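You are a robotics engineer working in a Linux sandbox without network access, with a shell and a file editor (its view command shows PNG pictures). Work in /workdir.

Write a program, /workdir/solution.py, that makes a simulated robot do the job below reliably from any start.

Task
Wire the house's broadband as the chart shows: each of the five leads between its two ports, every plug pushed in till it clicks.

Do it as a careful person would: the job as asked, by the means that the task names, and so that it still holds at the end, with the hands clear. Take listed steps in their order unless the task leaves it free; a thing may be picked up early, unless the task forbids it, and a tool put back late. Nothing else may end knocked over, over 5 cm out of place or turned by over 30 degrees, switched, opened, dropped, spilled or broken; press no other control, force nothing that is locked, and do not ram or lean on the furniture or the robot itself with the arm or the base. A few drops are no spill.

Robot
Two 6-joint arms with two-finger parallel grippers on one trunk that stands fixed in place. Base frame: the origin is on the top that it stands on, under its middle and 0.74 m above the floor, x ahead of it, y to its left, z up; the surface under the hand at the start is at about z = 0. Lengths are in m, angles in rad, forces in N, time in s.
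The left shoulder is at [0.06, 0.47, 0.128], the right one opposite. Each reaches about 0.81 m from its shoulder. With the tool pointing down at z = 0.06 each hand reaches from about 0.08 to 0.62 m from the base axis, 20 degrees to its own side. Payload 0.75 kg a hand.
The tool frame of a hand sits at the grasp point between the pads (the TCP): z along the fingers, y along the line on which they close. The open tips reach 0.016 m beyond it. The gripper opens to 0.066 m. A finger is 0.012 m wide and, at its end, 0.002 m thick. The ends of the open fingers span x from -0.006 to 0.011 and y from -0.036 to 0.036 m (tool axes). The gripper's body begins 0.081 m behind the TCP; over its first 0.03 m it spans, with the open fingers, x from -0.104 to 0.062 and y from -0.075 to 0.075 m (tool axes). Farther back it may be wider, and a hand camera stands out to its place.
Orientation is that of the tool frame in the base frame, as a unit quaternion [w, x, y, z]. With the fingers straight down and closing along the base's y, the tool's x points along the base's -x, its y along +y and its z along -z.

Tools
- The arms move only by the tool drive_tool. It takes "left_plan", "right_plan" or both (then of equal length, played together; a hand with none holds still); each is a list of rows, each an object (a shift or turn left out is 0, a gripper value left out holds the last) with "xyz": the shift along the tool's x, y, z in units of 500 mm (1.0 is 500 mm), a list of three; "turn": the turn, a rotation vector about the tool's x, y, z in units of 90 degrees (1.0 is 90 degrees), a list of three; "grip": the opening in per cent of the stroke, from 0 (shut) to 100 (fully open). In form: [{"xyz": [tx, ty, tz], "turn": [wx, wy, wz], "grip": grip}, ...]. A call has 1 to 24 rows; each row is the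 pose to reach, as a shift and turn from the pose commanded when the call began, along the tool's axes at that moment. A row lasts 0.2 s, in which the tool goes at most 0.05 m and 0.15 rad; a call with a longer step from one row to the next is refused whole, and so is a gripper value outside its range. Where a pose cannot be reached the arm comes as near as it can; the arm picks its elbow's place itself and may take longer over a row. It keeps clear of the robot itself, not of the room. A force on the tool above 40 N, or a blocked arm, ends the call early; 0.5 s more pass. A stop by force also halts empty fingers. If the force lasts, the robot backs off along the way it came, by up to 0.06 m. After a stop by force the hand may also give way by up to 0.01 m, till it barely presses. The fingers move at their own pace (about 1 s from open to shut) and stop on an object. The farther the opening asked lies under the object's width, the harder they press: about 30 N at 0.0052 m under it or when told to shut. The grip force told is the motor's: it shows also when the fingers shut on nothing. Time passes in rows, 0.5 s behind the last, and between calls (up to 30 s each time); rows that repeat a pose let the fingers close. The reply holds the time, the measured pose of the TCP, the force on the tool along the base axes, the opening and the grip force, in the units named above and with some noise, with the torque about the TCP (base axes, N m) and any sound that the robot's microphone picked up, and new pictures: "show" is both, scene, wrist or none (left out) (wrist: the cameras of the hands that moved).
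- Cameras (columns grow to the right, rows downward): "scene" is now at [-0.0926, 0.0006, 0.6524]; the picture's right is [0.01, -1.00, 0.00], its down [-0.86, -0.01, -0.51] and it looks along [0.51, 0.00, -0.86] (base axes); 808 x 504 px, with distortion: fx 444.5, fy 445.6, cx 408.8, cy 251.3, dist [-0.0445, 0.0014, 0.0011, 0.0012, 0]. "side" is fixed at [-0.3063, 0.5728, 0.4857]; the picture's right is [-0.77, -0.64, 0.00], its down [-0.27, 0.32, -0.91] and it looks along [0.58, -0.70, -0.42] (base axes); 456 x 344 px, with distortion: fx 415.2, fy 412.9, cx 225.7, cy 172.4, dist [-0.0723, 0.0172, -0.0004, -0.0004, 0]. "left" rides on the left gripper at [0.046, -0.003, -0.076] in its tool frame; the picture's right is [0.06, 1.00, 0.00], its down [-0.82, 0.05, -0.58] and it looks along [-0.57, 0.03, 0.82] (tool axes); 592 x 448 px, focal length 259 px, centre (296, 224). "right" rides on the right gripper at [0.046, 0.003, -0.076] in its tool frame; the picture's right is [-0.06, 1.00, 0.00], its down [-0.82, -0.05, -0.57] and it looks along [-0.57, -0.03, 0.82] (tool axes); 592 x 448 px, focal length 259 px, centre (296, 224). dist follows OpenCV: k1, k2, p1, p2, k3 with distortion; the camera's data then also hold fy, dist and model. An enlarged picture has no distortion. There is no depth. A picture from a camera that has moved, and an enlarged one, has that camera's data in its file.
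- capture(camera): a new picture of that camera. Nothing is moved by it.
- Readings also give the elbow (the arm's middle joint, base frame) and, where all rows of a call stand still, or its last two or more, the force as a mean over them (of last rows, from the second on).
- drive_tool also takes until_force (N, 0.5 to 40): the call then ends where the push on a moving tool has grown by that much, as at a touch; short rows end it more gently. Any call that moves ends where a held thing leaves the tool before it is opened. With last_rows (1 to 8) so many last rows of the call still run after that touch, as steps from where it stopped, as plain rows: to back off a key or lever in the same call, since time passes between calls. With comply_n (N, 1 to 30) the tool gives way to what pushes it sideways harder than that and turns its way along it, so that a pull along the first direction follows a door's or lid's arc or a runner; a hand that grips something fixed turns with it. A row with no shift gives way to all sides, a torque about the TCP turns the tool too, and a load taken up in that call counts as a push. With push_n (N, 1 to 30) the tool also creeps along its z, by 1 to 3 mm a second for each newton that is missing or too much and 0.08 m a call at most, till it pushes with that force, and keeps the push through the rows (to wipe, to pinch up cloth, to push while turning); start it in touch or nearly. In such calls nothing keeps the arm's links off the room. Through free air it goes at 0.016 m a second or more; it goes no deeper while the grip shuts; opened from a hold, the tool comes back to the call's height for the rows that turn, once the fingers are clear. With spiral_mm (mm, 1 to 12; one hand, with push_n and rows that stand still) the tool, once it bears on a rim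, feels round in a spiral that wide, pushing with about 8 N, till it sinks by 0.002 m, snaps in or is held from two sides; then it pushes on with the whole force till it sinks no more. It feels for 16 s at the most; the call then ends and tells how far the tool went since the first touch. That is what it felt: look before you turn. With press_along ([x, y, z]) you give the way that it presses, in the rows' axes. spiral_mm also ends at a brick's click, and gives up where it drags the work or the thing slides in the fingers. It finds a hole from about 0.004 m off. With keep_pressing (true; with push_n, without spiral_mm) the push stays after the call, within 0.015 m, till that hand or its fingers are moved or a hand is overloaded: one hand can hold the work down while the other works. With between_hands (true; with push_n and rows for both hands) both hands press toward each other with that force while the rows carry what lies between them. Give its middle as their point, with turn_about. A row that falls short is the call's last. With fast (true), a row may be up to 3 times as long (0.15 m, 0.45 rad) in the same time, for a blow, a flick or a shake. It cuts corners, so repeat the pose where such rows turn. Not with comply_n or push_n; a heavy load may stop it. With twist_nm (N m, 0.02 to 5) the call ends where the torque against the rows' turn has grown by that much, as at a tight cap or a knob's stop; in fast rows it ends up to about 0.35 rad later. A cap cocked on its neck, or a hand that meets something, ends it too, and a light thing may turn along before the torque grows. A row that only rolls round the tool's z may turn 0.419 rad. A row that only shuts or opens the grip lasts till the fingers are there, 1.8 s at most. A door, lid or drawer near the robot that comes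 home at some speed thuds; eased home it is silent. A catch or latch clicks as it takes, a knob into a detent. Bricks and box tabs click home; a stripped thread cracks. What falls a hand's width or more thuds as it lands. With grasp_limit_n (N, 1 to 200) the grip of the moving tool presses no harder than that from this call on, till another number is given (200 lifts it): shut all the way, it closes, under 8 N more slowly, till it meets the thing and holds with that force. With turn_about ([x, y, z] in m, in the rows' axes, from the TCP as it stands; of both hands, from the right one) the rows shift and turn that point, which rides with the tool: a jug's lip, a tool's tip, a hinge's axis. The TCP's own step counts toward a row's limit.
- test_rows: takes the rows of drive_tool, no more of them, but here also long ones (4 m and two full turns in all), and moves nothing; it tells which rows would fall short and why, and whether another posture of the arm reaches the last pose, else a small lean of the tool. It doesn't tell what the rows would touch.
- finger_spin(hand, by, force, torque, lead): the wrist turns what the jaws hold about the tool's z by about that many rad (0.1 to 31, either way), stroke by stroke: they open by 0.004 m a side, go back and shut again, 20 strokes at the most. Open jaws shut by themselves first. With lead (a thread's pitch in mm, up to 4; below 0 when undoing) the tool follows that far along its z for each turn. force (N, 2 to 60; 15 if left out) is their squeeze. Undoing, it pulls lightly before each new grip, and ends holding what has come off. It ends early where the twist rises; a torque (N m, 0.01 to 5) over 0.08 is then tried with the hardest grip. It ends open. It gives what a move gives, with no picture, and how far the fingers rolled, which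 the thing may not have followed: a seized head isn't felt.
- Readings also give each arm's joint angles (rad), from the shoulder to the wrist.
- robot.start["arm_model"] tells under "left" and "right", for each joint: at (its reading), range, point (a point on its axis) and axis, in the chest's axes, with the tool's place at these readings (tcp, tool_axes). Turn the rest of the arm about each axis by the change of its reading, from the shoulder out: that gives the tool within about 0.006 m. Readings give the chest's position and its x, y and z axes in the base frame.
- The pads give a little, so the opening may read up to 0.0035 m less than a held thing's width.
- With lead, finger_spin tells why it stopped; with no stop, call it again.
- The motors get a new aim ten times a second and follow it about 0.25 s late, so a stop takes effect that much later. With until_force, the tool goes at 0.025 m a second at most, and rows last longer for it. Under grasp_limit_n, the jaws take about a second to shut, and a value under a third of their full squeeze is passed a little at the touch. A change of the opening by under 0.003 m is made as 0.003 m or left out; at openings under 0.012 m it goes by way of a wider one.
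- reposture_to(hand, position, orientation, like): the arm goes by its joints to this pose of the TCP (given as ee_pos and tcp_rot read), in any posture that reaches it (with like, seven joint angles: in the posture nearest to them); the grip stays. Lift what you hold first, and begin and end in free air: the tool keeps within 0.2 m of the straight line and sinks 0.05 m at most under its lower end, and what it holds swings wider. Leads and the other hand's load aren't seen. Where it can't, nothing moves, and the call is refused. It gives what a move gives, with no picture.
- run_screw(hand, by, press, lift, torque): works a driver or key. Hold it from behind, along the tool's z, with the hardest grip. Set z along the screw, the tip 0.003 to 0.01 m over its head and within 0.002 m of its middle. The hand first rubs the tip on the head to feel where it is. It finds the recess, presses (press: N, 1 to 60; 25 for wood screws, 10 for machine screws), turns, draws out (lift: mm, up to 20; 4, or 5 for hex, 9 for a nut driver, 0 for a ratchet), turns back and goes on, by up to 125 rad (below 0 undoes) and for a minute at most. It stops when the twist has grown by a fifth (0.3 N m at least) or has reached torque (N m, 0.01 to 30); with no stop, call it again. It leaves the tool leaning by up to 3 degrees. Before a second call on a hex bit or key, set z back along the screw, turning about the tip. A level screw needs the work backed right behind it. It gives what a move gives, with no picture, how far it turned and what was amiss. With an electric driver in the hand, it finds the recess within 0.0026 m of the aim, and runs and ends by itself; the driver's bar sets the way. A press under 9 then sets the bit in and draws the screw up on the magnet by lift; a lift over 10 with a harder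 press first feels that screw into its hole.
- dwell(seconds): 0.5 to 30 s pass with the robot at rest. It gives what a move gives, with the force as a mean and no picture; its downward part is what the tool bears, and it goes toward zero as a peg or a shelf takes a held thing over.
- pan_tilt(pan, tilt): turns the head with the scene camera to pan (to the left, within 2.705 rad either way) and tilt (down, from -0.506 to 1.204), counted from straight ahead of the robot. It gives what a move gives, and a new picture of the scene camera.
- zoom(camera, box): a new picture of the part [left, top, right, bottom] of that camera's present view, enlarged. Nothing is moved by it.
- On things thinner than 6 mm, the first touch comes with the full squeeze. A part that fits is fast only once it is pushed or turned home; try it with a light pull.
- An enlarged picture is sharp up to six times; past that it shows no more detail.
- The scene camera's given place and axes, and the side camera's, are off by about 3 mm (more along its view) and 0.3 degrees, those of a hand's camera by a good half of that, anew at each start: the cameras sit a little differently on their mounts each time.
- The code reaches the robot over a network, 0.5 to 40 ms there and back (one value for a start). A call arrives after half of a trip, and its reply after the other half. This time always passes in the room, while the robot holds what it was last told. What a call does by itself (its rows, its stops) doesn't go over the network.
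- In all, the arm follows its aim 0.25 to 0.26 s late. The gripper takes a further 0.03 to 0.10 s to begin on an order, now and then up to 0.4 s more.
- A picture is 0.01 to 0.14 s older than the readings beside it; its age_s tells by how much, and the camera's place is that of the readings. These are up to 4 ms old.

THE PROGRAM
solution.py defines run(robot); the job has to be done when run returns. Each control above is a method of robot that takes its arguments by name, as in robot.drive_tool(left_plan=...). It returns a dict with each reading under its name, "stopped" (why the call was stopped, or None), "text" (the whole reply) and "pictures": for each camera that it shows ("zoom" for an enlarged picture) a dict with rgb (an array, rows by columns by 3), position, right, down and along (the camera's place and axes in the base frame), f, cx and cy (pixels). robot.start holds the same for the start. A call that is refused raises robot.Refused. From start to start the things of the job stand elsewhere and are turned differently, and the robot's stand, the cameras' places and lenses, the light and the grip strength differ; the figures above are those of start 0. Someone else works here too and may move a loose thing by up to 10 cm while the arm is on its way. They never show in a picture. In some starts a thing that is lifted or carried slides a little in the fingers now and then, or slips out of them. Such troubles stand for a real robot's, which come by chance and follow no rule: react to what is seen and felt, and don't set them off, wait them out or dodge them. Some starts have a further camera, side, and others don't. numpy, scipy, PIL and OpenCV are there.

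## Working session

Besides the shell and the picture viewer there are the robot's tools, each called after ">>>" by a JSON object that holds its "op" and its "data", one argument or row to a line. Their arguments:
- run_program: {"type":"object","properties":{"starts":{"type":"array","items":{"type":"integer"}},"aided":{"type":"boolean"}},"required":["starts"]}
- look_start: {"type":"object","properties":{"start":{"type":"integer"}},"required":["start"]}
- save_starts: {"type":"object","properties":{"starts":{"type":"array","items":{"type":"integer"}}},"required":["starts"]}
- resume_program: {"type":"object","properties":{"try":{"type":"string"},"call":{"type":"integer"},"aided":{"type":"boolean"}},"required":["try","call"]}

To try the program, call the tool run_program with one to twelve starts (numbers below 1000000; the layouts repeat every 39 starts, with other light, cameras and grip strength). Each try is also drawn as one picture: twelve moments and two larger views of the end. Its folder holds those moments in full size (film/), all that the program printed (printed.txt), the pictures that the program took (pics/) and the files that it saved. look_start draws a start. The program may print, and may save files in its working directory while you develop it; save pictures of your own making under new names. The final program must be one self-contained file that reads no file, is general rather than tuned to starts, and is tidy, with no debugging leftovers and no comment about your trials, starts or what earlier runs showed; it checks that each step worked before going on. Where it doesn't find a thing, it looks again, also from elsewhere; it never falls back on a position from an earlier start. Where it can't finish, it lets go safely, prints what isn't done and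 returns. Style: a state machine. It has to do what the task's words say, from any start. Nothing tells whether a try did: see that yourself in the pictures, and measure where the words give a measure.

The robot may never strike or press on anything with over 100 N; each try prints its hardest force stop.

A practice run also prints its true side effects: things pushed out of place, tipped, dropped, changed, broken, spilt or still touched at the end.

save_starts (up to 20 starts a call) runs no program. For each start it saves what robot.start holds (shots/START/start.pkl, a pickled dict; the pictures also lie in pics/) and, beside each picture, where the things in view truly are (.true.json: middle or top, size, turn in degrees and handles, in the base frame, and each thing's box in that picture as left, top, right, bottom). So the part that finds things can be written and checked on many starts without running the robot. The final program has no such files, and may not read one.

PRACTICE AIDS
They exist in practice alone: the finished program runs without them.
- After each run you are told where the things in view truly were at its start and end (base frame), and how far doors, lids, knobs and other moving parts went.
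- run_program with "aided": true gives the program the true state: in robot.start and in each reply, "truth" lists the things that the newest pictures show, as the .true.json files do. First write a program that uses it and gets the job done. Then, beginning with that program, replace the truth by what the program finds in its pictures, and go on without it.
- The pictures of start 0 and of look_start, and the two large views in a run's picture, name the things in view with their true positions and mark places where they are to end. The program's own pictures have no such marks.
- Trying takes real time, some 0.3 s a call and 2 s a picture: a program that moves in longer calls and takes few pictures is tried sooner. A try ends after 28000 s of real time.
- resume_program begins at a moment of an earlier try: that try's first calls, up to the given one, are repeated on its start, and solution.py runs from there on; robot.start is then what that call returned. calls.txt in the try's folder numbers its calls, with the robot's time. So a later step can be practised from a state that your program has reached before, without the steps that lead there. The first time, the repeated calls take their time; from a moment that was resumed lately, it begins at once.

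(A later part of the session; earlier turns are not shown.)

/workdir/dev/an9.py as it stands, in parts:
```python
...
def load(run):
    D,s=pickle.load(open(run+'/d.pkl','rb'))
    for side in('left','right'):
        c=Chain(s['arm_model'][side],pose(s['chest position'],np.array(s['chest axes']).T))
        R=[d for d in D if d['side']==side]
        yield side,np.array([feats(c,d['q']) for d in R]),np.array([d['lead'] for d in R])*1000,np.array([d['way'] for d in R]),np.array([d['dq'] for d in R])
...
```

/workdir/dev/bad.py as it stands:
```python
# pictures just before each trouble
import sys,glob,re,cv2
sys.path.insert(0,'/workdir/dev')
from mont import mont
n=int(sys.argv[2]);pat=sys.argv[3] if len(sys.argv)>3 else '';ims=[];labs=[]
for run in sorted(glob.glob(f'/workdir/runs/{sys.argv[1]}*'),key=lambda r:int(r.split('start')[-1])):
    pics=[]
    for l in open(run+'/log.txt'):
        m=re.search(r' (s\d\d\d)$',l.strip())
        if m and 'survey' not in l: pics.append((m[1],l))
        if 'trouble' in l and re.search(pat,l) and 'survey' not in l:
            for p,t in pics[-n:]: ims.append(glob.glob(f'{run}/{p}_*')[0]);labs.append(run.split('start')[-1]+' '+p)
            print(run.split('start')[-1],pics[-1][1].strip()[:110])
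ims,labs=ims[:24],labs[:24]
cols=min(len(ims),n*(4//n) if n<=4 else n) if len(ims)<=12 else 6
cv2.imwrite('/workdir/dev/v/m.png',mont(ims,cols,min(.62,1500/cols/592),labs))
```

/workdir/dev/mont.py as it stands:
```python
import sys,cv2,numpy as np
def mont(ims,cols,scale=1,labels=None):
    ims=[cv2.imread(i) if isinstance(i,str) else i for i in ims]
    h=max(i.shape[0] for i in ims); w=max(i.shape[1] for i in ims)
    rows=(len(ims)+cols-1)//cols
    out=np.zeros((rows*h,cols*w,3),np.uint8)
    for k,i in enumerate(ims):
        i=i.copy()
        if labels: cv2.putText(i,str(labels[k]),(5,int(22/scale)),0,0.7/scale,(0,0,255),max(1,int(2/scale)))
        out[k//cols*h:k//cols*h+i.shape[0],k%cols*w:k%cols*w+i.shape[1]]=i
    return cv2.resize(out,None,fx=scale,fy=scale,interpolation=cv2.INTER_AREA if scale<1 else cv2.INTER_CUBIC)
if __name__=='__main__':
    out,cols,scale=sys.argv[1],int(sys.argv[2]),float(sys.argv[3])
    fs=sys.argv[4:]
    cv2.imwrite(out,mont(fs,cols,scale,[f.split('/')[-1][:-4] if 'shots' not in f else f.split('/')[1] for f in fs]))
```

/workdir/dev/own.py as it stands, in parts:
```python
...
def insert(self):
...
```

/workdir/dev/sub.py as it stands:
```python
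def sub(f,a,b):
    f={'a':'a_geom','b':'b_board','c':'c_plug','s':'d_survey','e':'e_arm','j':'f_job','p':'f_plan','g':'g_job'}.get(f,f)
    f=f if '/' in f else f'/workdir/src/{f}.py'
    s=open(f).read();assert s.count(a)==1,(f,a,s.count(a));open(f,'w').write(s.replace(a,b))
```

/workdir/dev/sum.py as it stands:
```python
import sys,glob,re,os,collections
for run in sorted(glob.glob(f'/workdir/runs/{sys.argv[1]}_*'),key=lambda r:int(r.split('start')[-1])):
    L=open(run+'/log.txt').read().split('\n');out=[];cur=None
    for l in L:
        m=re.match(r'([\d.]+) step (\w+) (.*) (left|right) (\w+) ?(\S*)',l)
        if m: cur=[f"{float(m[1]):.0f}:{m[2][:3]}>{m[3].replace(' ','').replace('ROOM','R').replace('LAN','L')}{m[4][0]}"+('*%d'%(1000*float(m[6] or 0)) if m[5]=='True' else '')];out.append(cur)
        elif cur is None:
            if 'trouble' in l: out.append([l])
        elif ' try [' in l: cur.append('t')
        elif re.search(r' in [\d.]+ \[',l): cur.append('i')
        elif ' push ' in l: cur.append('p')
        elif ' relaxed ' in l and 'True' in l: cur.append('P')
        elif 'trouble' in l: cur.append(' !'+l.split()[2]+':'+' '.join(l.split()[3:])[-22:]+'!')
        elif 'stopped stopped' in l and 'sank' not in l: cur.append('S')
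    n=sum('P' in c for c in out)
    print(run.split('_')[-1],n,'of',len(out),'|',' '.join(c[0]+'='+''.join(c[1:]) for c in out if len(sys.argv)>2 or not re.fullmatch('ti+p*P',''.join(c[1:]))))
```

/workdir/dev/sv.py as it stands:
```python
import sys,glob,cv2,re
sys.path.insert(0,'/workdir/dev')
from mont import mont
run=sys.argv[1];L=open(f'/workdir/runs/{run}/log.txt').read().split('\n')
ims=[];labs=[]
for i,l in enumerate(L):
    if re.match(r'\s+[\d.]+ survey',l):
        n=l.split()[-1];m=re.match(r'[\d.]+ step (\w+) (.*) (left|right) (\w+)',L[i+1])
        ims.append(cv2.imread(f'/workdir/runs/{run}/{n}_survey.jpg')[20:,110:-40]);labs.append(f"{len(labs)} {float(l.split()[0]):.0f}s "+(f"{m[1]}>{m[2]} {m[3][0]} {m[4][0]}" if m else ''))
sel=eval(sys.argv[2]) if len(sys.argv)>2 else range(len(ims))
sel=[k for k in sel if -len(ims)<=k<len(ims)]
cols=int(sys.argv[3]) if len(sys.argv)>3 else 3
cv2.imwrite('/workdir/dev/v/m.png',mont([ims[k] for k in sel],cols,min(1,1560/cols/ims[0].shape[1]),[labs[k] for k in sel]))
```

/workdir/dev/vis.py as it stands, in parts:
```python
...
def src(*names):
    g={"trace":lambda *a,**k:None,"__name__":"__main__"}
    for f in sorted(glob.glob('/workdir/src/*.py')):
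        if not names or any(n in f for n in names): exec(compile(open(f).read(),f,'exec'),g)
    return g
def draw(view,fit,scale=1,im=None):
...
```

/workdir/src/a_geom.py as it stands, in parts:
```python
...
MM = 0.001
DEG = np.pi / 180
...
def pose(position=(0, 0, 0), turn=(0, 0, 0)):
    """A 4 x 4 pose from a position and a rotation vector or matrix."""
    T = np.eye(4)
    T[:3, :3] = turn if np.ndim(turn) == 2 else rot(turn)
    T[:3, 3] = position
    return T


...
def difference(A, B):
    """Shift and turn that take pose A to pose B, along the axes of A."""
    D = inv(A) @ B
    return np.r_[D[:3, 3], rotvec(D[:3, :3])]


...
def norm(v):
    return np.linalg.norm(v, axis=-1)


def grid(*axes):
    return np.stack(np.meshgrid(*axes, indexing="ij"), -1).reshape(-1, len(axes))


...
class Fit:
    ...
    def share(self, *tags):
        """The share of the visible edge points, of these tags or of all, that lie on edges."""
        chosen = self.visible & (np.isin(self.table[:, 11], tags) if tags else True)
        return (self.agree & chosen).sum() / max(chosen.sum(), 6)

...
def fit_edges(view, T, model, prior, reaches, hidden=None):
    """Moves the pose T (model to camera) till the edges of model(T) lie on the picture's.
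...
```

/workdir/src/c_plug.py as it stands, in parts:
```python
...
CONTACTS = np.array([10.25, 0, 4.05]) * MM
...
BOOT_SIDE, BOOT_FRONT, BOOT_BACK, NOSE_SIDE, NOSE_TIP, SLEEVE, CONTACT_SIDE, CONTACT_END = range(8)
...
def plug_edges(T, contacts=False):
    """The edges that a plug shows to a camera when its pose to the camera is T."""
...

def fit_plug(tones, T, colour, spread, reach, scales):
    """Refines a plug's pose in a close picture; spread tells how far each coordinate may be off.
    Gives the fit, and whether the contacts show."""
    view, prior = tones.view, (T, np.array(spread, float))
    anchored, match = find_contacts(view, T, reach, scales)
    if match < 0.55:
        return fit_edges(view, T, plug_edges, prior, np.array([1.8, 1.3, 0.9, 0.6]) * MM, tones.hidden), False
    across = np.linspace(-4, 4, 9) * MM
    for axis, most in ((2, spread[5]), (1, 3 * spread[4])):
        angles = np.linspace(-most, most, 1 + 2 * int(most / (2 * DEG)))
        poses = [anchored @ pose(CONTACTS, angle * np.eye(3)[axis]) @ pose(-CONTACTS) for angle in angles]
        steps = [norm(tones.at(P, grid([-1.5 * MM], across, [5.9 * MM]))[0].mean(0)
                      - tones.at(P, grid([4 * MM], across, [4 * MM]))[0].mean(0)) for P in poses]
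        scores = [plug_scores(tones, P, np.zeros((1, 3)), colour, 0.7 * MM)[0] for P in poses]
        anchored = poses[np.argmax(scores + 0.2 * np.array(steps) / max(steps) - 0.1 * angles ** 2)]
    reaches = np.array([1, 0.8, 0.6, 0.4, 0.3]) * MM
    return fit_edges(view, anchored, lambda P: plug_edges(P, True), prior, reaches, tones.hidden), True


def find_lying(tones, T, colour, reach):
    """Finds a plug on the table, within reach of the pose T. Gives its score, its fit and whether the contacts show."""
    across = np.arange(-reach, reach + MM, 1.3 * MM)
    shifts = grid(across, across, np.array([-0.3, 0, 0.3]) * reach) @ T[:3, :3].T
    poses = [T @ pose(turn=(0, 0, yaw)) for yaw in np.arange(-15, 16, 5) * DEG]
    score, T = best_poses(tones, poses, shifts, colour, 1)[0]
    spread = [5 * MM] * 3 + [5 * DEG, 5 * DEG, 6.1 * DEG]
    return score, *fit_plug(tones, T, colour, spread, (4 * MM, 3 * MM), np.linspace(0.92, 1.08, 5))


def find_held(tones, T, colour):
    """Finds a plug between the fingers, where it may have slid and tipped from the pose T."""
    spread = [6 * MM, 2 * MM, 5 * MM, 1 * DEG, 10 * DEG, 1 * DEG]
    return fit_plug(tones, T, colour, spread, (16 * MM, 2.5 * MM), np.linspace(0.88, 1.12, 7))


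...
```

>>> {"op": "run_program", "data": {
  "starts": [1,3,4,5,6,7]
}}

```text
start 1: the program ran to its end; ended at 644 s after 414 calls; force stops 1, the hardest at 55 N; side effects: none; picture: runs/041_start1/film.png
truly, at the start (base frame, m): grey lead middle [0.323, 0.365, 0.003]; grey plug middle [0.447, 0.401, 0.006], turned -90.0 degrees; grey plug middle [0.447, 0.329, 0.006], turned -90.0 degrees; blue lead middle [0.186, 0.013, 0.004]; blue plug middle [0.312, 0.052, 0.006], turned -85.0 degrees; blue plug middle [0.308, -0.012, 0.007], turned -86.0 degrees; green lead middle [0.265, 0.123, 0.003]; green plug middle [0.366, 0.205, 0.006], turned -67.0 degrees; green plug middle [0.393, 0.138, 0.006], turned -67.0 degrees; yellow lead middle [0.201, -0.24, 0.003]; yellow plug middle [0.3, -0.157, 0.006], turned -66.0 degrees; yellow plug middle [0.329, -0.222, 0.006], turned -66.0 degrees; red lead middle [0.292, -0.036, 0.003]; red plug middle [0.393, 0.045, 0.006], turned -67.0 degrees; red plug middle [0.421, -0.022, 0.006], turned -67.0 degrees; wiring chart middle [0.696, 0.065, 0.173], turned -90.0 degrees
truly, at the end (base frame, m): grey lead middle [0.354, 0.236, 0.03]; grey plug middle [0.474, 0.285, 0.054], turned -90.0 degrees; grey plug middle [0.474, 0.184, 0.054], turned -90.0 degrees; blue lead middle [0.357, -0.014, 0.028]; blue plug middle [0.474, 0.07, 0.054], turned -90.0 degrees; blue plug middle [0.473, -0.062, 0.054], turned -89.0 degrees; green lead middle [0.367, 0.031, 0.032]; green plug middle [0.474, 0.137, 0.054], turned -88.0 degrees; green plug middle [0.474, -0.104, 0.054], turned -89.0 degrees; yellow lead middle [0.359, -0.046, 0.028]; yellow plug middle [0.474, 0.035, 0.054], turned -88.0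 degrees; yellow plug middle [0.474, -0.146, 0.054], turned -90.0 degrees; red lead middle [0.377, -0.042, 0.028]; red plug middle [0.474, 0.104, 0.054], turned -90.0 degrees; red plug middle [0.474, -0.188, 0.054], turned -91.0 degrees
carry: the plug does not show in the fingers as it should
line_up: the plug does not show in the fingers as it should
lift: the plug does not show in the fingers as it should

start 3: the program ran to its end; ended at 846 s after 522 calls; force stops 0; side effects: none; picture: runs/041_start3/film.png
truly, at the start (base frame, m): grey lead middle [0.278, 0.363, 0.003]; grey plug middle [0.404, 0.392, 0.006], turned -93.0 degrees; grey plug middle [0.4, 0.32, 0.006], turned -93.0 degrees; blue lead middle [0.21, -0.042, 0.003]; blue plug middle [0.316, 0.032, 0.006], turned -71.0 degrees; blue plug middle [0.339, -0.036, 0.006], turned -71.0 degrees; green lead middle [0.279, 0.236, 0.003]; green plug middle [0.406, 0.26, 0.006], turned -95.0 degrees; green plug middle [0.4, 0.188, 0.006], turned -95.0 degrees; yellow lead middle [0.218, -0.245, 0.003]; yellow plug middle [0.334, -0.188, 0.006], turned -80.0 degrees; yellow plug middle [0.347, -0.259, 0.006], turned -80.0 degrees; red lead middle [0.275, 0.039, 0.004]; red plug middle [0.396, 0.086, 0.006], turned -84.0 degrees; red plug middle [0.403, 0.014, 0.006], turned -84.0 degrees; wiring chart middle [0.685, 0.096, 0.173], turned -91.0 degrees
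truly, at the end (base frame, m): grey lead middle [0.355, 0.229, 0.027]; grey plug middle [0.474, 0.285, 0.054], turned -89.0 degrees; grey plug middle [0.474, 0.184, 0.054], turned -90.0 degrees; blue lead middle [0.356, 0.005, 0.027]; blue plug middle [0.474, 0.07, 0.054], turned -89.0 degrees; blue plug middle [0.474, -0.062, 0.054], turned -90.0 degrees; green lead middle [0.319, 0.058, 0.018]; green plug middle [0.474, 0.138, 0.054], turned -90.0 degrees; green plug middle [0.366, -0.097, 0.021], turned -116.0 degrees; yellow lead middle [0.371, -0.09, 0.028]; yellow plug middle [0.474, 0.036, 0.054], turned -89.0 degrees; yellow plug middle [0.475, -0.146, 0.054], turned -90.0 degrees; red lead middle [0.379, -0.053, 0.035]; red plug middle [0.474, 0.104, 0.054], turned -88.0 degrees; red plug middle [0.474, -0.187, 0.054], turned -91.0 degrees
lift: the plug does not show in the fingers as it should
lift: the plug does not show in the fingers as it should
hover: the green lead is not where it was seen
hover: the green lead is not where it was seen
hover: the green lead is not where it was seen
grasp: the fingers did not close on the lead alone
hover: the green lead is not where it was seen
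grasp: the fingers did not close on the lead alone
carry: the plug does not show in the fingers as it should
lift: the plug has slid too far in the fingers
survey: too many tries
Not done: the green lead is not in ROOM 2.

start 4: the program ran to its end; ended at 608 s after 390 calls; force stops 0; side effects: none; picture: runs/041_start4/film.png
truly, at the start (base frame, m): grey lead middle [0.159, 0.253, 0.003]; grey plug middle [0.289, 0.26, 0.006], turned -103.0 degrees; grey plug middle [0.272, 0.19, 0.006], turned -103.0 degrees; blue lead middle [0.134, -0.035, 0.003]; blue plug middle [0.262, -0.052, 0.006], turned -114.0 degrees; blue plug middle [0.233, -0.118, 0.006], turned -114.0 degrees; green lead middle [0.228, 0.096, 0.003]; green plug middle [0.353, 0.13, 0.006], turned -91.0 degrees; green plug middle [0.352, 0.058, 0.006], turned -91.0 degrees; yellow lead middle [0.251, -0.263, 0.003]; yellow plug middle [0.356, -0.186, 0.006], turned -70.0 degrees; yellow plug middle [0.381, -0.254, 0.006], turned -70.0 degrees; red lead middle [0.234, -0.09, 0.005]; red plug middle [0.324, 0.0, 0.006], turned -61.0 degrees; red plug middle [0.359, -0.063, 0.006], turned -61.0 degrees; wiring chart middle [0.636, -0.092, 0.173], turned -90.0 degrees
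truly, at the end (base frame, m): grey lead middle [0.304, 0.136, 0.029]; grey plug middle [0.424, 0.185, 0.054], turned -89.0 degrees; grey plug middle [0.424, 0.084, 0.054], turned -90.0 degrees; blue lead middle [0.305, -0.091, 0.031]; blue plug middle [0.424, -0.03, 0.054], turned -90.0 degrees; blue plug middle [0.425, -0.162, 0.054], turned -90.0 degrees; green lead middle [0.316, -0.082, 0.032]; green plug middle [0.424, 0.038, 0.054], turned -88.0 degrees; green plug middle [0.424, -0.203, 0.054], turned -91.0 degrees; yellow lead middle [0.31, -0.151, 0.026]; yellow plug middle [0.424, -0.064, 0.054], turned -89.0 degrees; yellow plug middle [0.424, -0.245, 0.054], turned -91.0 degrees; red lead middle [0.323, -0.144, 0.033]; red plug middle [0.424, 0.003, 0.054], turned -88.0 degrees; red plug middle [0.424, -0.287, 0.054], turned -92.0 degrees
descend: the fingers did not get down beside the lead
grasp: the fingers did not close on the lead alone

start 5: the program ran to its end; ended at 765 s after 493 calls; force stops 0; side effects: none; picture: runs/041_start5/film.png
truly, at the start (base frame, m): grey lead middle [0.17, 0.202, 0.004]; grey plug middle [0.295, 0.215, 0.006], turned -101.0 degrees; grey plug middle [0.29, 0.144, 0.006], turned -101.0 degrees; blue lead middle [0.183, -0.092, 0.003]; blue plug middle [0.314, -0.094, 0.006], turned -106.0 degrees; blue plug middle [0.29, -0.162, 0.006], turned -105.0 degrees; green lead middle [0.167, 0.158, 0.003]; green plug middle [0.294, 0.183, 0.006], turned -94.0 degrees; green plug middle [0.288, 0.111, 0.006], turned -94.0 degrees; yellow lead middle [0.079, -0.219, 0.003]; yellow plug middle [0.193, -0.158, 0.006], turned -78.0 degrees; yellow plug middle [0.208, -0.228, 0.006], turned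 -78.0 degrees; red lead middle [0.169, -0.052, 0.005]; red plug middle [0.273, 0.02, 0.006], turned -75.0 degrees; red plug middle [0.3, -0.043, 0.007], turned -71.0 degrees; wiring chart middle [0.595, -0.034, 0.173], turned -90.0 degrees
truly, at the end (base frame, m): grey lead middle [0.254, 0.186, 0.028]; grey plug middle [0.374, 0.235, 0.054], turned -90.0 degrees; grey plug middle [0.374, 0.134, 0.054], turned -90.0 degrees; blue lead middle [0.256, -0.047, 0.025]; blue plug middle [0.374, 0.02, 0.054], turned -90.0 degrees; blue plug middle [0.374, -0.112, 0.054], turned -90.0 degrees; green lead middle [0.264, -0.033, 0.032]; green plug middle [0.374, 0.088, 0.054], turned -89.0 degrees; green plug middle [0.374, -0.154, 0.054], turned -91.0 degrees; yellow lead middle [0.258, -0.108, 0.03]; yellow plug middle [0.374, -0.014, 0.054], turned -89.0 degrees; yellow plug middle [0.374, -0.196, 0.054], turned -90.0 degrees; red lead middle [0.274, -0.091, 0.033]; red plug middle [0.374, 0.054, 0.054], turned -89.0 degrees; red plug middle [0.373, -0.237, 0.054], turned -92.0 degrees
line_up: the plug does not show in the fingers as it should
line_up: the plug does not show in the fingers as it should
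line_up: the plug does not show in the fingers as it should
line_up: the plug does not show in the fingers as it should
lift: the lead is caught

start 6: the program ran to its end; ended at 537 s after 344 calls; force stops 0; side effects: none; picture: runs/041_start6/film.png
truly, at the start (base frame, m): grey lead middle [0.308, 0.316, 0.003]; grey plug middle [0.438, 0.311, 0.006], turned -108.0 degrees; grey plug middle [0.415, 0.243, 0.006], turned -108.0 degrees; blue lead middle [0.182, -0.04, 0.003]; blue plug middle [0.309, -0.012, 0.006], turned -91.0 degrees; blue plug middle [0.304, -0.083, 0.006], turned -94.0 degrees; green lead middle [0.273, 0.157, 0.003]; green plug middle [0.403, 0.2, 0.006], turned -81.0 degrees; green plug middle [0.39, 0.13, 0.006], turned -83.0 degrees; yellow lead middle [0.19, -0.246, 0.003]; yellow plug middle [0.314, -0.209, 0.006], turned -89.0 degrees; yellow plug middle [0.315, -0.281, 0.006], turned -89.0 degrees; red lead middle [0.242, 0.041, 0.003]; red plug middle [0.346, 0.07, 0.006], turned -100.0 degrees; red plug middle [0.383, -0.001, 0.006], turned -99.0 degrees; wiring chart middle [0.7, -0.005, 0.173], turned -90.0 degrees
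truly, at the end (base frame, m): grey lead middle [0.354, 0.182, 0.028]; grey plug middle [0.474, 0.235, 0.054], turned -89.0 degrees; grey plug middle [0.474, 0.134, 0.054], turned -90.0 degrees; blue lead middle [0.358, -0.029, 0.031]; blue plug middle [0.474, 0.02, 0.054], turned -90.0 degrees; blue plug middle [0.475, -0.112, 0.054], turned -90.0 degrees; green lead middle [0.367, -0.038, 0.03]; green plug middle [0.474, 0.088, 0.054], turned -89.0 degrees; green plug middle [0.475, -0.154, 0.054], turned -90.0 degrees; yellow lead middle [0.363, -0.092, 0.026]; yellow plug middle [0.474, -0.014, 0.054], turned -90.0 degrees; yellow plug middle [0.475, -0.196, 0.054], turned -90.0 degrees; red lead middle [0.376, -0.091, 0.031]; red plug middle [0.474, 0.054, 0.054], turned -88.0 degrees; red plug middle [0.475, -0.238, 0.054], turned -91.0 degrees

start 7: the program ran to its end; ended at 807 s after 499 calls; force stops 1, the hardest at 52 N; side effects: none; picture: runs/041_start7/film.png
truly, at the start (base frame, m): grey lead middle [0.261, 0.342, 0.003]; grey plug middle [0.391, 0.349, 0.006], turned -103.0 degrees; grey plug middle [0.374, 0.278, 0.006], turned -103.0 degrees; blue lead middle [0.162, -0.153, 0.004]; blue plug middle [0.288, -0.102, 0.006], turned -80.0 degrees; blue plug middle [0.28, -0.172, 0.006], turned -78.0 degrees; green lead middle [0.249, 0.152, 0.003]; green plug middle [0.378, 0.157, 0.006], turned -104.0 degrees; green plug middle [0.361, 0.087, 0.006], turned -104.0 degrees; yellow lead middle [0.165, -0.238, 0.004]; yellow plug middle [0.286, -0.247, 0.006], turned -111.0 degrees; yellow plug middle [0.282, -0.3, 0.006], turned -105.0 degrees; red lead middle [0.25, -0.048, 0.003]; red plug middle [0.353,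 0.031, 0.006], turned -69.0 degrees; red plug middle [0.379, -0.036, 0.006], turned -69.0 degrees; wiring chart middle [0.647, -0.002, 0.173], turned -89.0 degrees
truly, at the end (base frame, m): grey lead middle [0.304, 0.183, 0.028]; grey plug middle [0.424, 0.235, 0.054], turned -90.0 degrees; grey plug middle [0.424, 0.134, 0.054], turned -90.0 degrees; blue lead middle [0.295, -0.067, 0.016]; blue plug middle [0.281, -0.168, 0.006], turned 180.0 degrees; blue plug middle [0.424, -0.112, 0.054], turned -90.0 degrees; green lead middle [0.317, -0.023, 0.032]; green plug middle [0.424, 0.088, 0.054], turned -89.0 degrees; green plug middle [0.424, -0.154, 0.054], turned -91.0 degrees; yellow lead middle [0.308, -0.106, 0.029]; yellow plug middle [0.424, -0.014, 0.054], turned -89.0 degrees; yellow plug middle [0.424, -0.196, 0.054], turned -91.0 degrees; red lead middle [0.326, -0.095, 0.033]; red plug middle [0.424, 0.054, 0.054], turned -89.0 degrees; red plug middle [0.424, -0.238, 0.054], turned -91.0 degrees
hover: the left arm does not reach that far
hover: the left arm does not reach that far
hover: the left arm does not reach that far
hover: the left arm does not reach that far
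descend: the fingers did not get down beside the lead
grasp: the fingers did not close on the lead alone
hover: the blue lead is not where it was seen
survey: too many tries
Not done: the blue lead is not in LAN 3.
```

```bash
cd /workdir && python3 dev/sum.py 041 1
```

```text
start1 10 of 14 | 31:gre>WANl= !carry:e fingers as it should! 71:gre>WANl=tiiipP 117:gre>LINEl= !line_up:e fingers as it should! 159:gre>LINEl=tiiippP 206:red>R4r=tiiippP 253:red>L2l=tiiiippP 302:yel>L4r=tiiipppP 351:yel>R3r=tiiipP 396:gre>R2l*0= 431:gre>R2r=tiiipP 475:gre>L1l=tiiipP 520:blu>R1r=tiiipP 566:blu>L3l= !lift:e fingers as it should!S 599:blu>L3l=tiiipP
start3 9 of 22 | 31:red>R4r=tiiiipP 80:red>L2l=tiiipP 126:yel>L4r= !lift:e fingers as it should! 164:yel>L4l= !lift:e fingers as it should! 202:gre>WANl=tiiiippP 249:gre>LINEl=tiiipP 292:yel>L4l=tiiipP 340:yel>R3r=tiiipP 388:blu>L3l*55= 427:blu>L3l=tiiiipP 473:blu>R1r=tiiiippP 524:gre>R2l*0= 560:gre>R2l*0= !hover: not where it was seen! 578:gre>R2l*65= !hover: not where it was seen! 595:gre>R2l*85= !hover: not where it was seen! 612:gre>R2l*105= !grasp:lose on the lead alone! 638:gre>R2l*0= !hover: not where it was seen! 657:gre>R2l*125= !grasp:lose on the lead alone! 682:gre>R2l*135= 720:gre>R2r= !carry:e fingers as it should! 761:gre>R2r= !lift:too far in the fingers! 798:gre>L1l=tiiiipppP !survey:too many tries!
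start4 10 of 13 | 31:gre>WANl=tiiippP 77:gre>LINEl=tiiipP 124:red>R4r=tiiiippP 171:red>L2r=tiiipppP 222:yel>L4r=tiiipP 266:yel>R3r=tiiiippP 312:gre>R2r=tiiipP 360:gre>L1l=tiiiippppP 413:blu>R1r= !descend:t down beside the lead! 442:blu>R1r= !grasp:lose on the lead alone! 475:blu>L3r*45= 513:blu>L3r=tiiippP 560:blu>R1r=tiiipP
start5 10 of 17 | 31:red>R4r=tiiiippP 79:red>L2l=tiiiipppP 132:gre>LINEl= !line_up:e fingers as it should! 175:gre>WANl= !line_up:e fingers as it should! 216:gre>WANl= !line_up:e fingers as it should! 258:gre>LINEl=tiiipP 300:gre>WANl= !line_up:e fingers as it should! 342:gre>WANl=tiiipP 388:blu>L3r=tiiippP 437:blu>R1r=tiiipP 480:yel>L4r=S !lift:the lead is caught! 510:gre>R2l*0= 543:gre>R2r=tiiipP 590:gre>L1l=tiiipP 637:yel>R3r=tiiiipP 680:yel>L4r*45= 715:yel>L4r=tiiiipppP
start6 10 of 11 | 31:yel>L4r=tiipppP 79:yel>R3r=tiiipP 125:gre>WANl=tiiiipppP 174:gre>LINEl=tiiipP 217:red>R4r=tiiipppP 267:red>L2l=tiiipP 316:blu>L3l=tiiipP 362:blu>R1r=tiiippP 409:gre>R2l*105= 445:gre>R2r=tiipP 491:gre>L1l=tiiiipP
start7 9 of 22 | 31:gre>WANl=tiiiippP 78:gre>LINEl=tiiippP 122:red>R4r=tiiipP 167:red>L2l= !hover:oes not reach that far! 180:red>L2l= !hover:oes not reach that far! 191:red>L2r*45= 228:red>L2l= !hover:oes not reach that far! 240:red>L2l= !hover:oes not reach that far! 251:red>L2r*45= 288:red>L2r*65= 325:red>L2l=tiiipP 375:yel>L4r=tiiipP 421:yel>R3r=tiiipP 465:gre>R2l*0= 498:gre>R2l*0= 537:gre>R2r=tiiiipP 584:gre>L1l=tiiipP 630:blu>L3r= !descend:t down beside the lead! 661:blu>R1r=tiiiitiiiipppP 721:blu>L3r*85=S !grasp:lose on the lead alone! 750:blu>L3r*105= 789:blu>L3r= !hover: not where it was seen! !survey:too many tries!
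```

```bash
cd /workdir && python3 dev/bad.py 041 1 "in the fingers"
```

```text
1 55.4 held True 0.396 [-3.8 0.4 1.8 -0.3 -10.7 -0.3] s009
1 144.3 held True 0.546 [1.9 0.3 1.4 0.2 10.8 0.3] s024
1 585.1 held False 0.831 [-0.9 -0.1 1.4 -0.0 -1.1 -0.4] s095
3 146.8 held True 0.674 [1.0 -0.1 -1.9 -0.1 -8.7 -0.0] s024
3 186.0 held True 0.406 [2.5 0.6 2.9 -0.0 22.2 -0.3] s028
3 744.2 held False 0.652 [-4.2 -0.2 1.2 0.0 3.0 -0.2] s104
3 781.9 held True 0.976 [-4.6 -0.1 4.0 0.2 -4.7 0.0] s108
5 159.8 held True 0.327 [-0.4 0.6 2.7 -0.0 13.9 -0.6] s027
5 200.1 held True 0.358 [0.8 0.6 0.7 -0.0 12.2 0.2] s034
5 241.3 held True 0.588 [0.8 0.6 2.5 0.1 16.6 0.1] s041
5 325.8 held True 0.373 [3.7 0.6 5.5 0.1 18.3 -0.0] s056
```

View /workdir/dev/v/m.png

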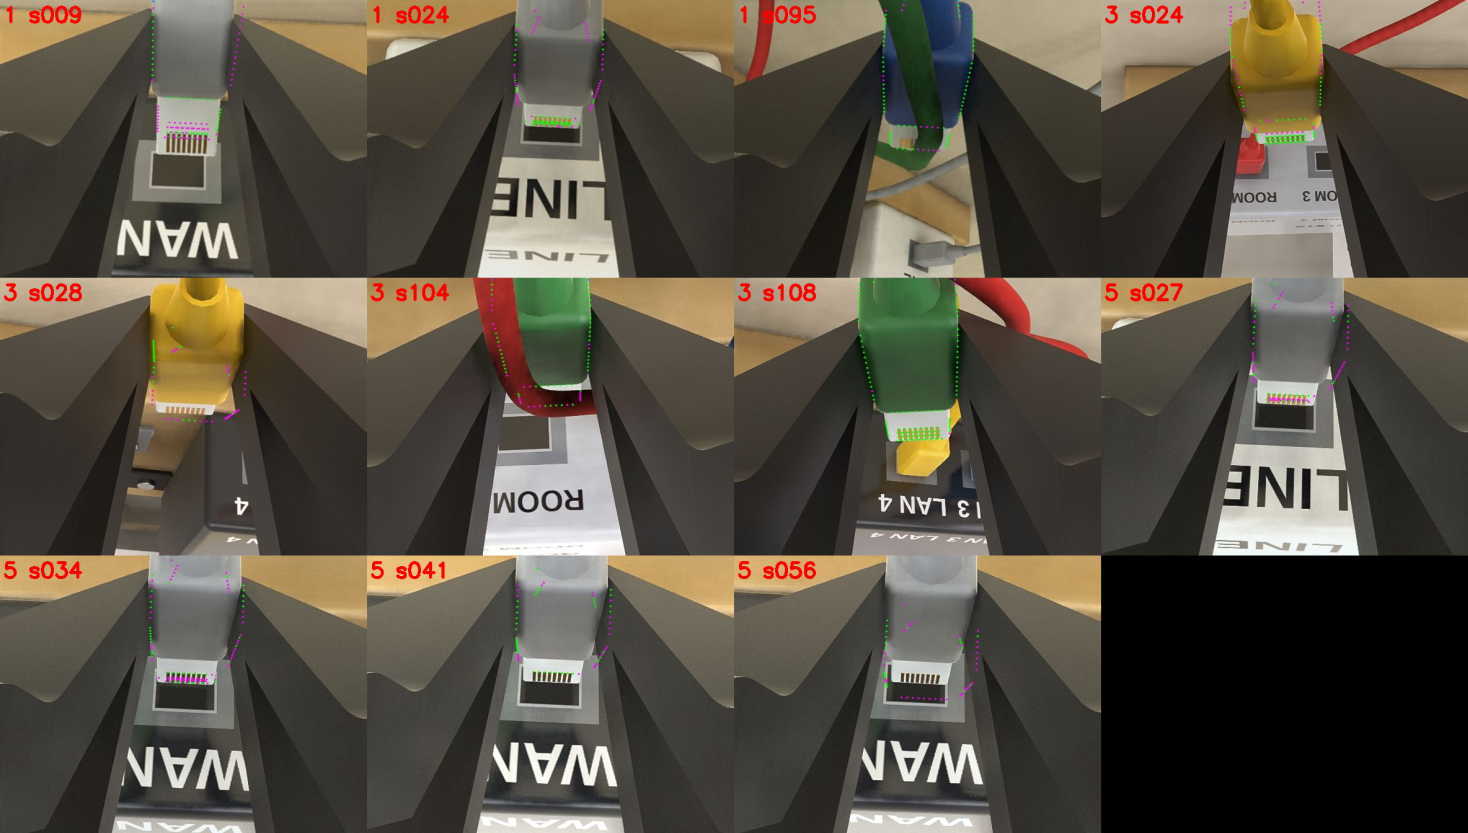

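```bash
cd /workdir && cat >> dev/vis.py <<'E'
def unview(G,d):
    v=G['View'].__new__(G['View']);v.rgb=cv2.imdecode(d['png'],1).astype(np.float32);v.height,v.width=v.rgb.shape[:2];v.f,v.centre,v.T=d['f'],d['centre'],d['T'];return v
def dumps(G,runs,name):
    for p in sorted(glob.glob(f'/workdir/runs/{runs}*/s*.pkl')):
        d=pickle.load(open(p,'rb'))
        if d.get('name')==name:
            v=unview(G,d);h=None if d['hidden'] is None else cv2.imdecode(d['hidden'],0).astype(np.float32)
            yield p.split('start')[1][:-4],G['Tones'](v,d['white'],d['args'][0][2,3],h),d['args']
E
cat > dev/th2.py <<'E'
from vis import *
import time
G=src();globals().update(G)
name=sys.argv[2];R=[];t0=time.time()
for tag,tones,a in dumps(G,sys.argv[1],name):
    r=G[name](tones,*a);fit,c=r[-2:]
    R.append((fit.share()-(not c),tag,a[1],r[0] if len(r)==3 else 1,difference(a[0],fit.T)/([MM]*3+[DEG]*3),draw(tones.view,fit)))
print(len(R),'fits',(time.time()-t0)/len(R),'s each; shares',np.percentile([r[0] for r in R],[5,10,25,50,75]))
R.sort(key=lambda r:r[0]);n=int(sys.argv[3])
for r in R[:n]: print('%.2f'%r[0],r[1],r[2],'%.2f'%r[3],r[4].round(1))
print('large pitch',[(r[1],round(r[0],2),round(r[4][4])) for r in R[n:] if abs(r[4][4])>5])
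cv2.imwrite('/workdir/dev/v/m.png',mont([r[5] for r in R[:n]],4,.6,[r[1] for r in R[:n]]))
E
python3 - <<'E'
import sys;sys.path.insert(0,'/workdir/dev')
from sub import sub
s=open('/workdir/src/c_plug.py').read()
a=s.index('    across = np.linspace(-4, 4, 9) * MM\n');b=s.index('def find_lying')
s=s[:a]+'''    best = None
    for pitch, yaw in sorted(grid(pitches, yaws).tolist(), key=lambda angles: norm(np.array(angles))):
        start = anchored @ pose(CONTACTS, (0, pitch * DEG, yaw * DEG)) @ pose(-CONTACTS)
        fit = fit_edges(view, start, lambda P: plug_edges(P, True), prior, np.array([1.2, 0.8, 0.6, 0.4, 0.3]) * MM, tones.hidden)
        merit = fit.share() + 0.3 * fit.share(BOOT_SIDE, BOOT_FRONT) - 0.2 * difference(T, fit.T)[4] ** 2
        if best is None or merit > best[0]:
            best = merit, fit
        if merit > 1.2:
            break
    return best[1], True


'''+s[b:]
open('/workdir/src/c_plug.py','w').write(s)
sub('c','def fit_plug(tones, T, colour, spread, reach, scales):','def fit_plug(tones, T, spread, reach, scales, pitches, yaws):')
sub('c','''spread tells how far each coordinate may be off.
''','''spread tells how far each coordinate may be off.
    It starts from where the contacts show, at each of these pitches and yaws (degrees) till the edges fit well.
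''')
sub('c','fit_plug(tones, T, colour, spread, (4 * MM, 3 * MM), np.linspace(0.92, 1.08, 5))','fit_plug(tones, T, spread, (4 * MM, 3 * MM), np.linspace(0.92, 1.08, 5), [-8, 0, 8], [-4, 0, 4])')
sub('c','6.1 * DEG','6 * DEG')
sub('c','fit_plug(tones, T, colour, spread, (16 * MM, 2.5 * MM), np.linspace(0.88, 1.12, 7))','fit_plug(tones, T, spread, (16 * MM, 2.5 * MM), np.linspace(0.88, 1.12, 7), range(-24, 25, 6), [0])')
E
cd dev && python3 th2.py 041 find_held 12
```

```text
199 fits 0.1624180168362718 s each; shares [0.85 0.89 0.92 0.95 0.98]
-0.35 3/s104 green 1.00 [-0.9 -0.1  0.6 -0.  -2.4  0. ]
-0.17 1/s095 blue 1.00 [-2.2 -0.1  2.  -0.  -1.1 -0.4]
0.59 1/s009 grey 1.00 [-3.1  0.3  5.2 -0.1 -5.  -0.1]
0.81 4/s011 grey 1.00 [ 0.1 -0.  -0.   0.  -0.2 -0. ]
0.83 4/s009 grey 1.00 [-1.2 -0.   0.6  0.1  0.   0. ]
0.84 3/s028 yellow 1.00 [ 0.6  0.1 -0.1 -0.3 11.4  0.2]
0.84 6/s035 grey 1.00 [-0.3  0.   0.2  0.  -0.2 -0. ]
0.84 1/s055 yellow 1.00 [-0.   0.   0.   0.1 -0.2  0. ]
0.84 3/s103 green 1.00 [-2.1 -0.1  1.5  0.1  5.4 -0.2]
0.85 4/s019 grey 1.00 [-0.1 -0.   0.1  0.  -0.3 -0.1]
0.85 1/s036 red 1.00 [ 0.9  0.   1.1 -0.2  0.4  0.4]
0.86 4/s008 grey 1.00 [ 0.6  0.1 -2.   0.   0.3  0.3]
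large pitch [('4/s057', np.float64(0.88), -5), ('5/s117', np.float64(0.89), 5)]
```

View /workdir/dev/v/m.png

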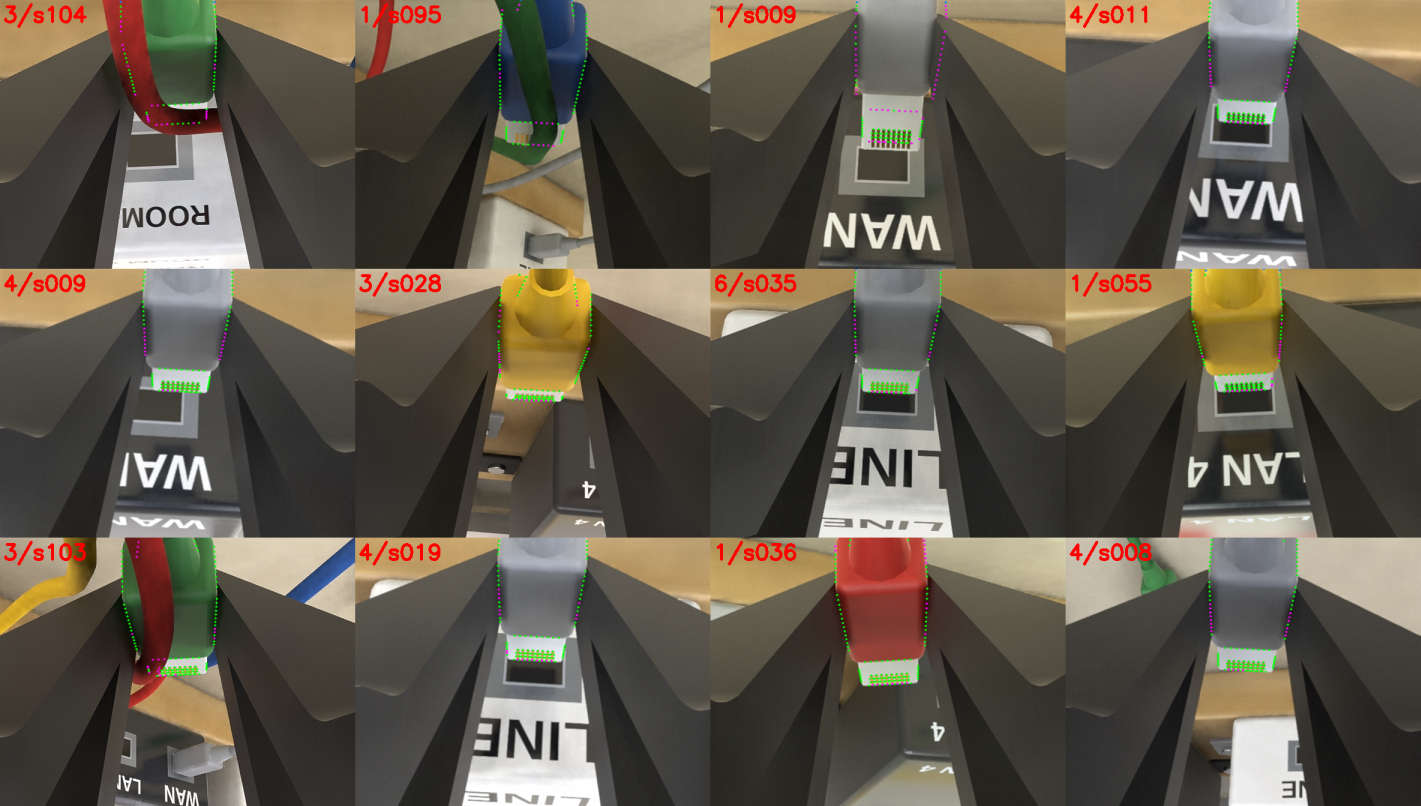

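```bash
cd /workdir && python3 - <<'E'
import sys;sys.path.insert(0,'/workdir/dev')
from sub import sub
sub('/workdir/dev/sv.py',"(left|right) (\\w+)'","(left|right) (\\w+) ?(\\S*)'")
sub('/workdir/dev/sv.py',"{m[4][0]}","{m[5] if m[4][0]=='T' else ''}")
E
python3 dev/sv.py 041_start7 "[2,3,6,9,12,13,14,17,18,19,20,21]"
```

```text
(no output)
```

View /workdir/dev/v/m.png

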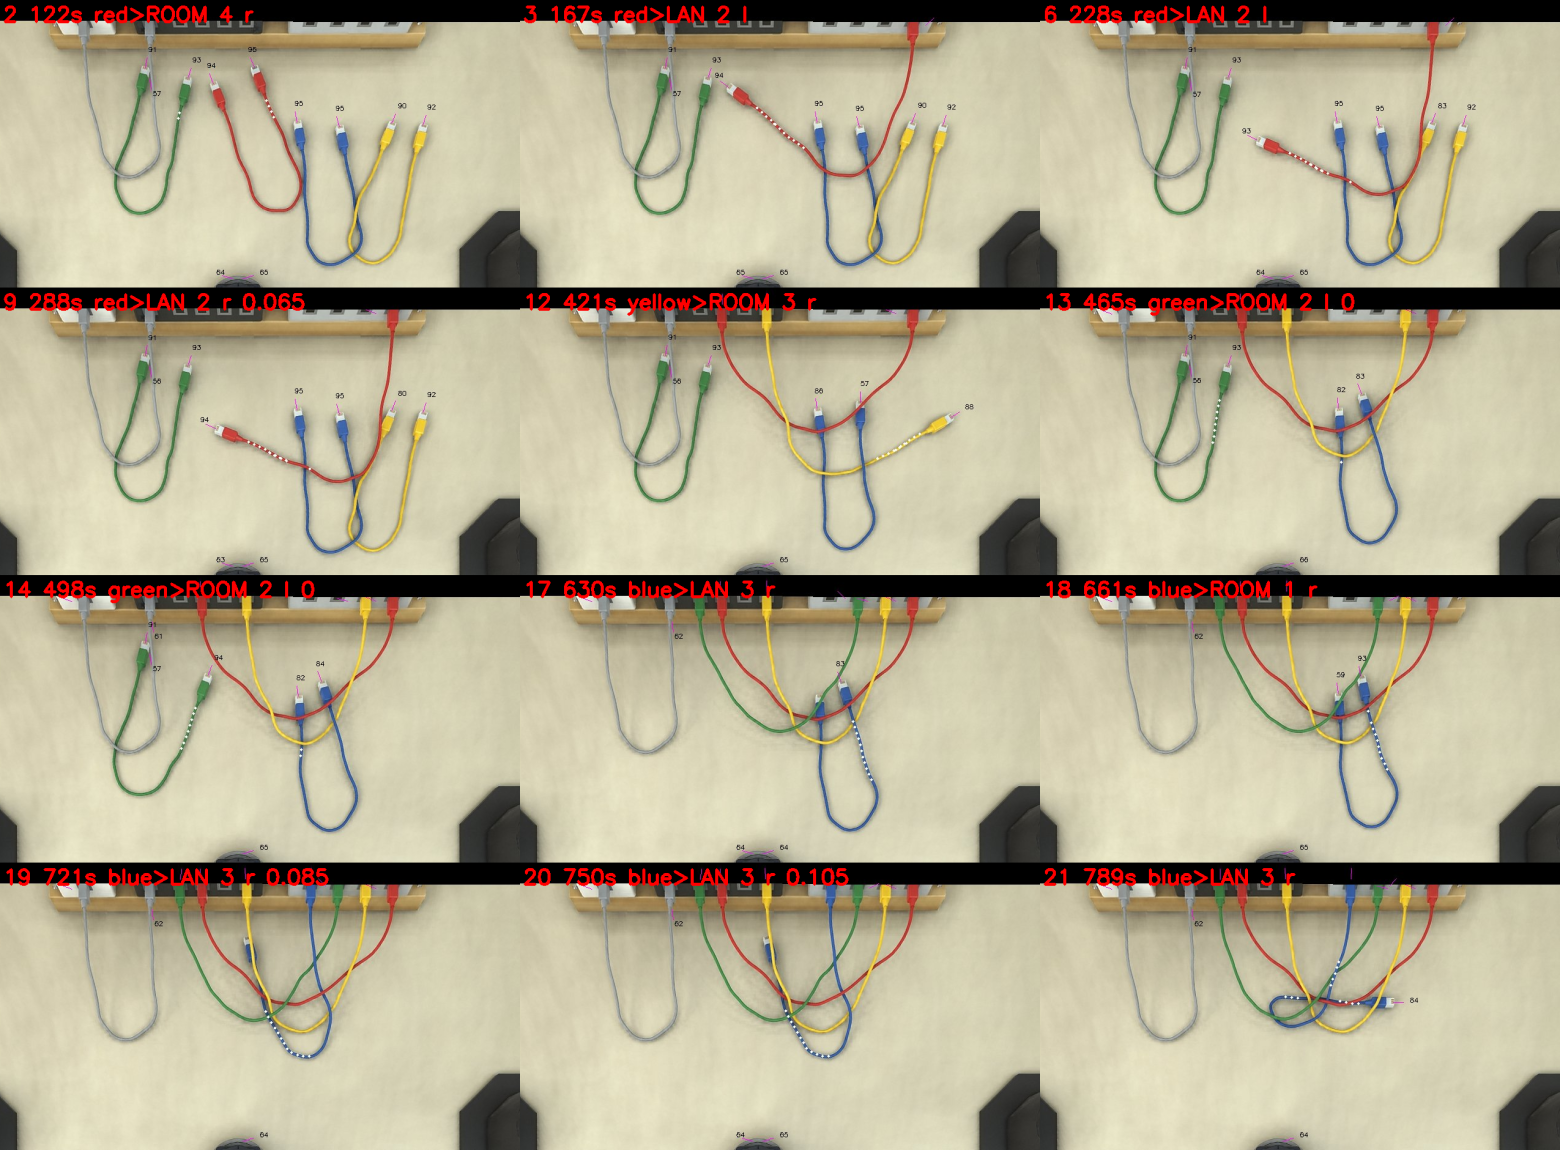

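```bash
cd /workdir && python3 dev/sv.py 041_start3 "[11,12,15,17,18,19,20,21]" 4; cp dev/v/m.png dev/v/m2.png; python3 dev/bad.py 041 1 "not where|close on|get down"; for r in 1 5 7; do grep -B5 -A1 " stopped " runs/041_start$r/log.txt | grep -v state | cut -c1-170; done
```

```text
3 568.6 plug 0.409 False 0.242 [-1.8 -21.2 4.4 -0.9 -1.1 3.4] s084
3 586.5 cord 0.376 [-0.0 -20.0 0.0 -0.0 -0.0 10.0] s086
3 603.6 cord 0.388 [-0.0 -20.0 0.0 -0.0 0.0 15.0] s088
3 624.6 cord 0.961 [-0.0 5.0 0.0 0.0 -0.0 -0.0] s091
3 647.1 plug 0.418 False 0.253 [-3.1 -21.6 4.4 0.6 0.4 1.6] s093
3 669.1 cord 0.998 [-0.0 -1.0 0.0 -0.0 0.0 -0.0] s096
4 425.4 plug 0.848 True 0.824 [2.0 1.3 0.7 -0.4 0.9 -0.0] s071
4 454.9 plug 0.87 True 0.829 [2.0 1.2 0.2 -1.1 2.3 0.1] s074
7 643.1 plug 0.792 True 0.836 [1.0 -8.7 3.4 0.5 1.2 -5.9] s090
7 733.9 cord 1 [-0.0 0.5 0.0 -0.0 -0.0 0.0] s105
7 797.3 plug 0.52 True 0.703 [1.6 0.0 3.4 1.5 -4.3 0.2] s110
   587.0 lay [0.3  0.09 0.02] 
      590.8 go l moved [43 -194 583 -160 -577 -206] err [-14 -4 -1 -16 -7 11] lead [14 -0 3 10 4 -9] tcp [8 1 3] q [ 1.2   0.43  1.74 -0.59  1.04  1.96]
      592.5 go l moved [-3 20 4 -5 -18 28] err [-17 -3 -6 -12 -4 22] lead [19 -1 7 13 1 -19] tcp [9 1 3] q [ 1.2   0.45  1.74 -0.59  1.02  1.99]
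      595.6 go l moved [22 -79 -47 26 129 -10] err [-39 -1 -4 -17 -1 14] lead [41 -30 -11 17 5 -17] tcp [18 8 3] q [ 1.22  0.37  1.7  -0.56  1.15  1.97]
   597.6 stopped stopped in row 8 (left hand): the force on the tool passed its limit at 55 N (the readings are from after the stop); the commanded pose is now the measur
      597.6 go l moved [-75 -225 59 68 51 -171] err [1077 725 -374 -486 -422 1657] lead [-1080 -736 358 489 425 -1660] tcp [66 -317 -78] q [ 1.15  0.15  1.76 -0.49  1.2  
      496.4 go r moved [-24 39 7 -41 -42 35] err [3 -3 5 0 1 6] lead [-5 1 -3 -6 -3 -3] tcp [-1 -2 -0] q [ 1.48  0.14  2.29 -0.86  0.75  1.92]
   496.4 down [-1.3 -1.3 -0.2 0.0 0.0 0.0] [-0.6 -0.2  2.2] 
   497.3 width 0.0129 
   500.9 stopped stopped in row 12 (right hand): the held thing left the tool; the commanded pose is now the measured one 
      500.9 go r moved [82 -210 -86 190 262 -205] err [-4 2 -6 5 4 -4] lead [3 -22 -8 -5 -0 2] tcp [1 1 1] q [ 1.56 -0.07  2.21 -0.67  1.02  1.71]
      737.0 go r moved [-5 29 -8 -24 -21 16] err [14 -11 2 7 14 -4] lead [-16 8 -16 -13 -17 6] tcp [-5 -0 4] q [ 1.38  0.28  2.06 -0.81  0.62  1.51]
      738.6 go r moved [0 4 -5 -5 -5 -4] err [24 -17 0 6 17 -4] lead [-26 14 -15 -11 -20 7] tcp [-8 2 7] q [ 1.38  0.28  2.06 -0.82  0.61  1.51]
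      740.3 go r moved [1 -2 6 -13 -14 13] err [33 -23 -0 6 14 0] lead [-36 20 2 -11 -17 3] tcp [-12 5 9] q [ 1.38  0.28  2.07 -0.83  0.59  1.52]
   740.3 down [-2.4 5.3 3.5 0.0 0.0 0.0] [-12.9 -13.5  29.3] 
   741.0 stopped stopped in row 1 (right hand): the force on the tool passed its limit at 52 N (the readings are from after the stop); the commanded pose is now the measu
   741.0 width 0.02 
```

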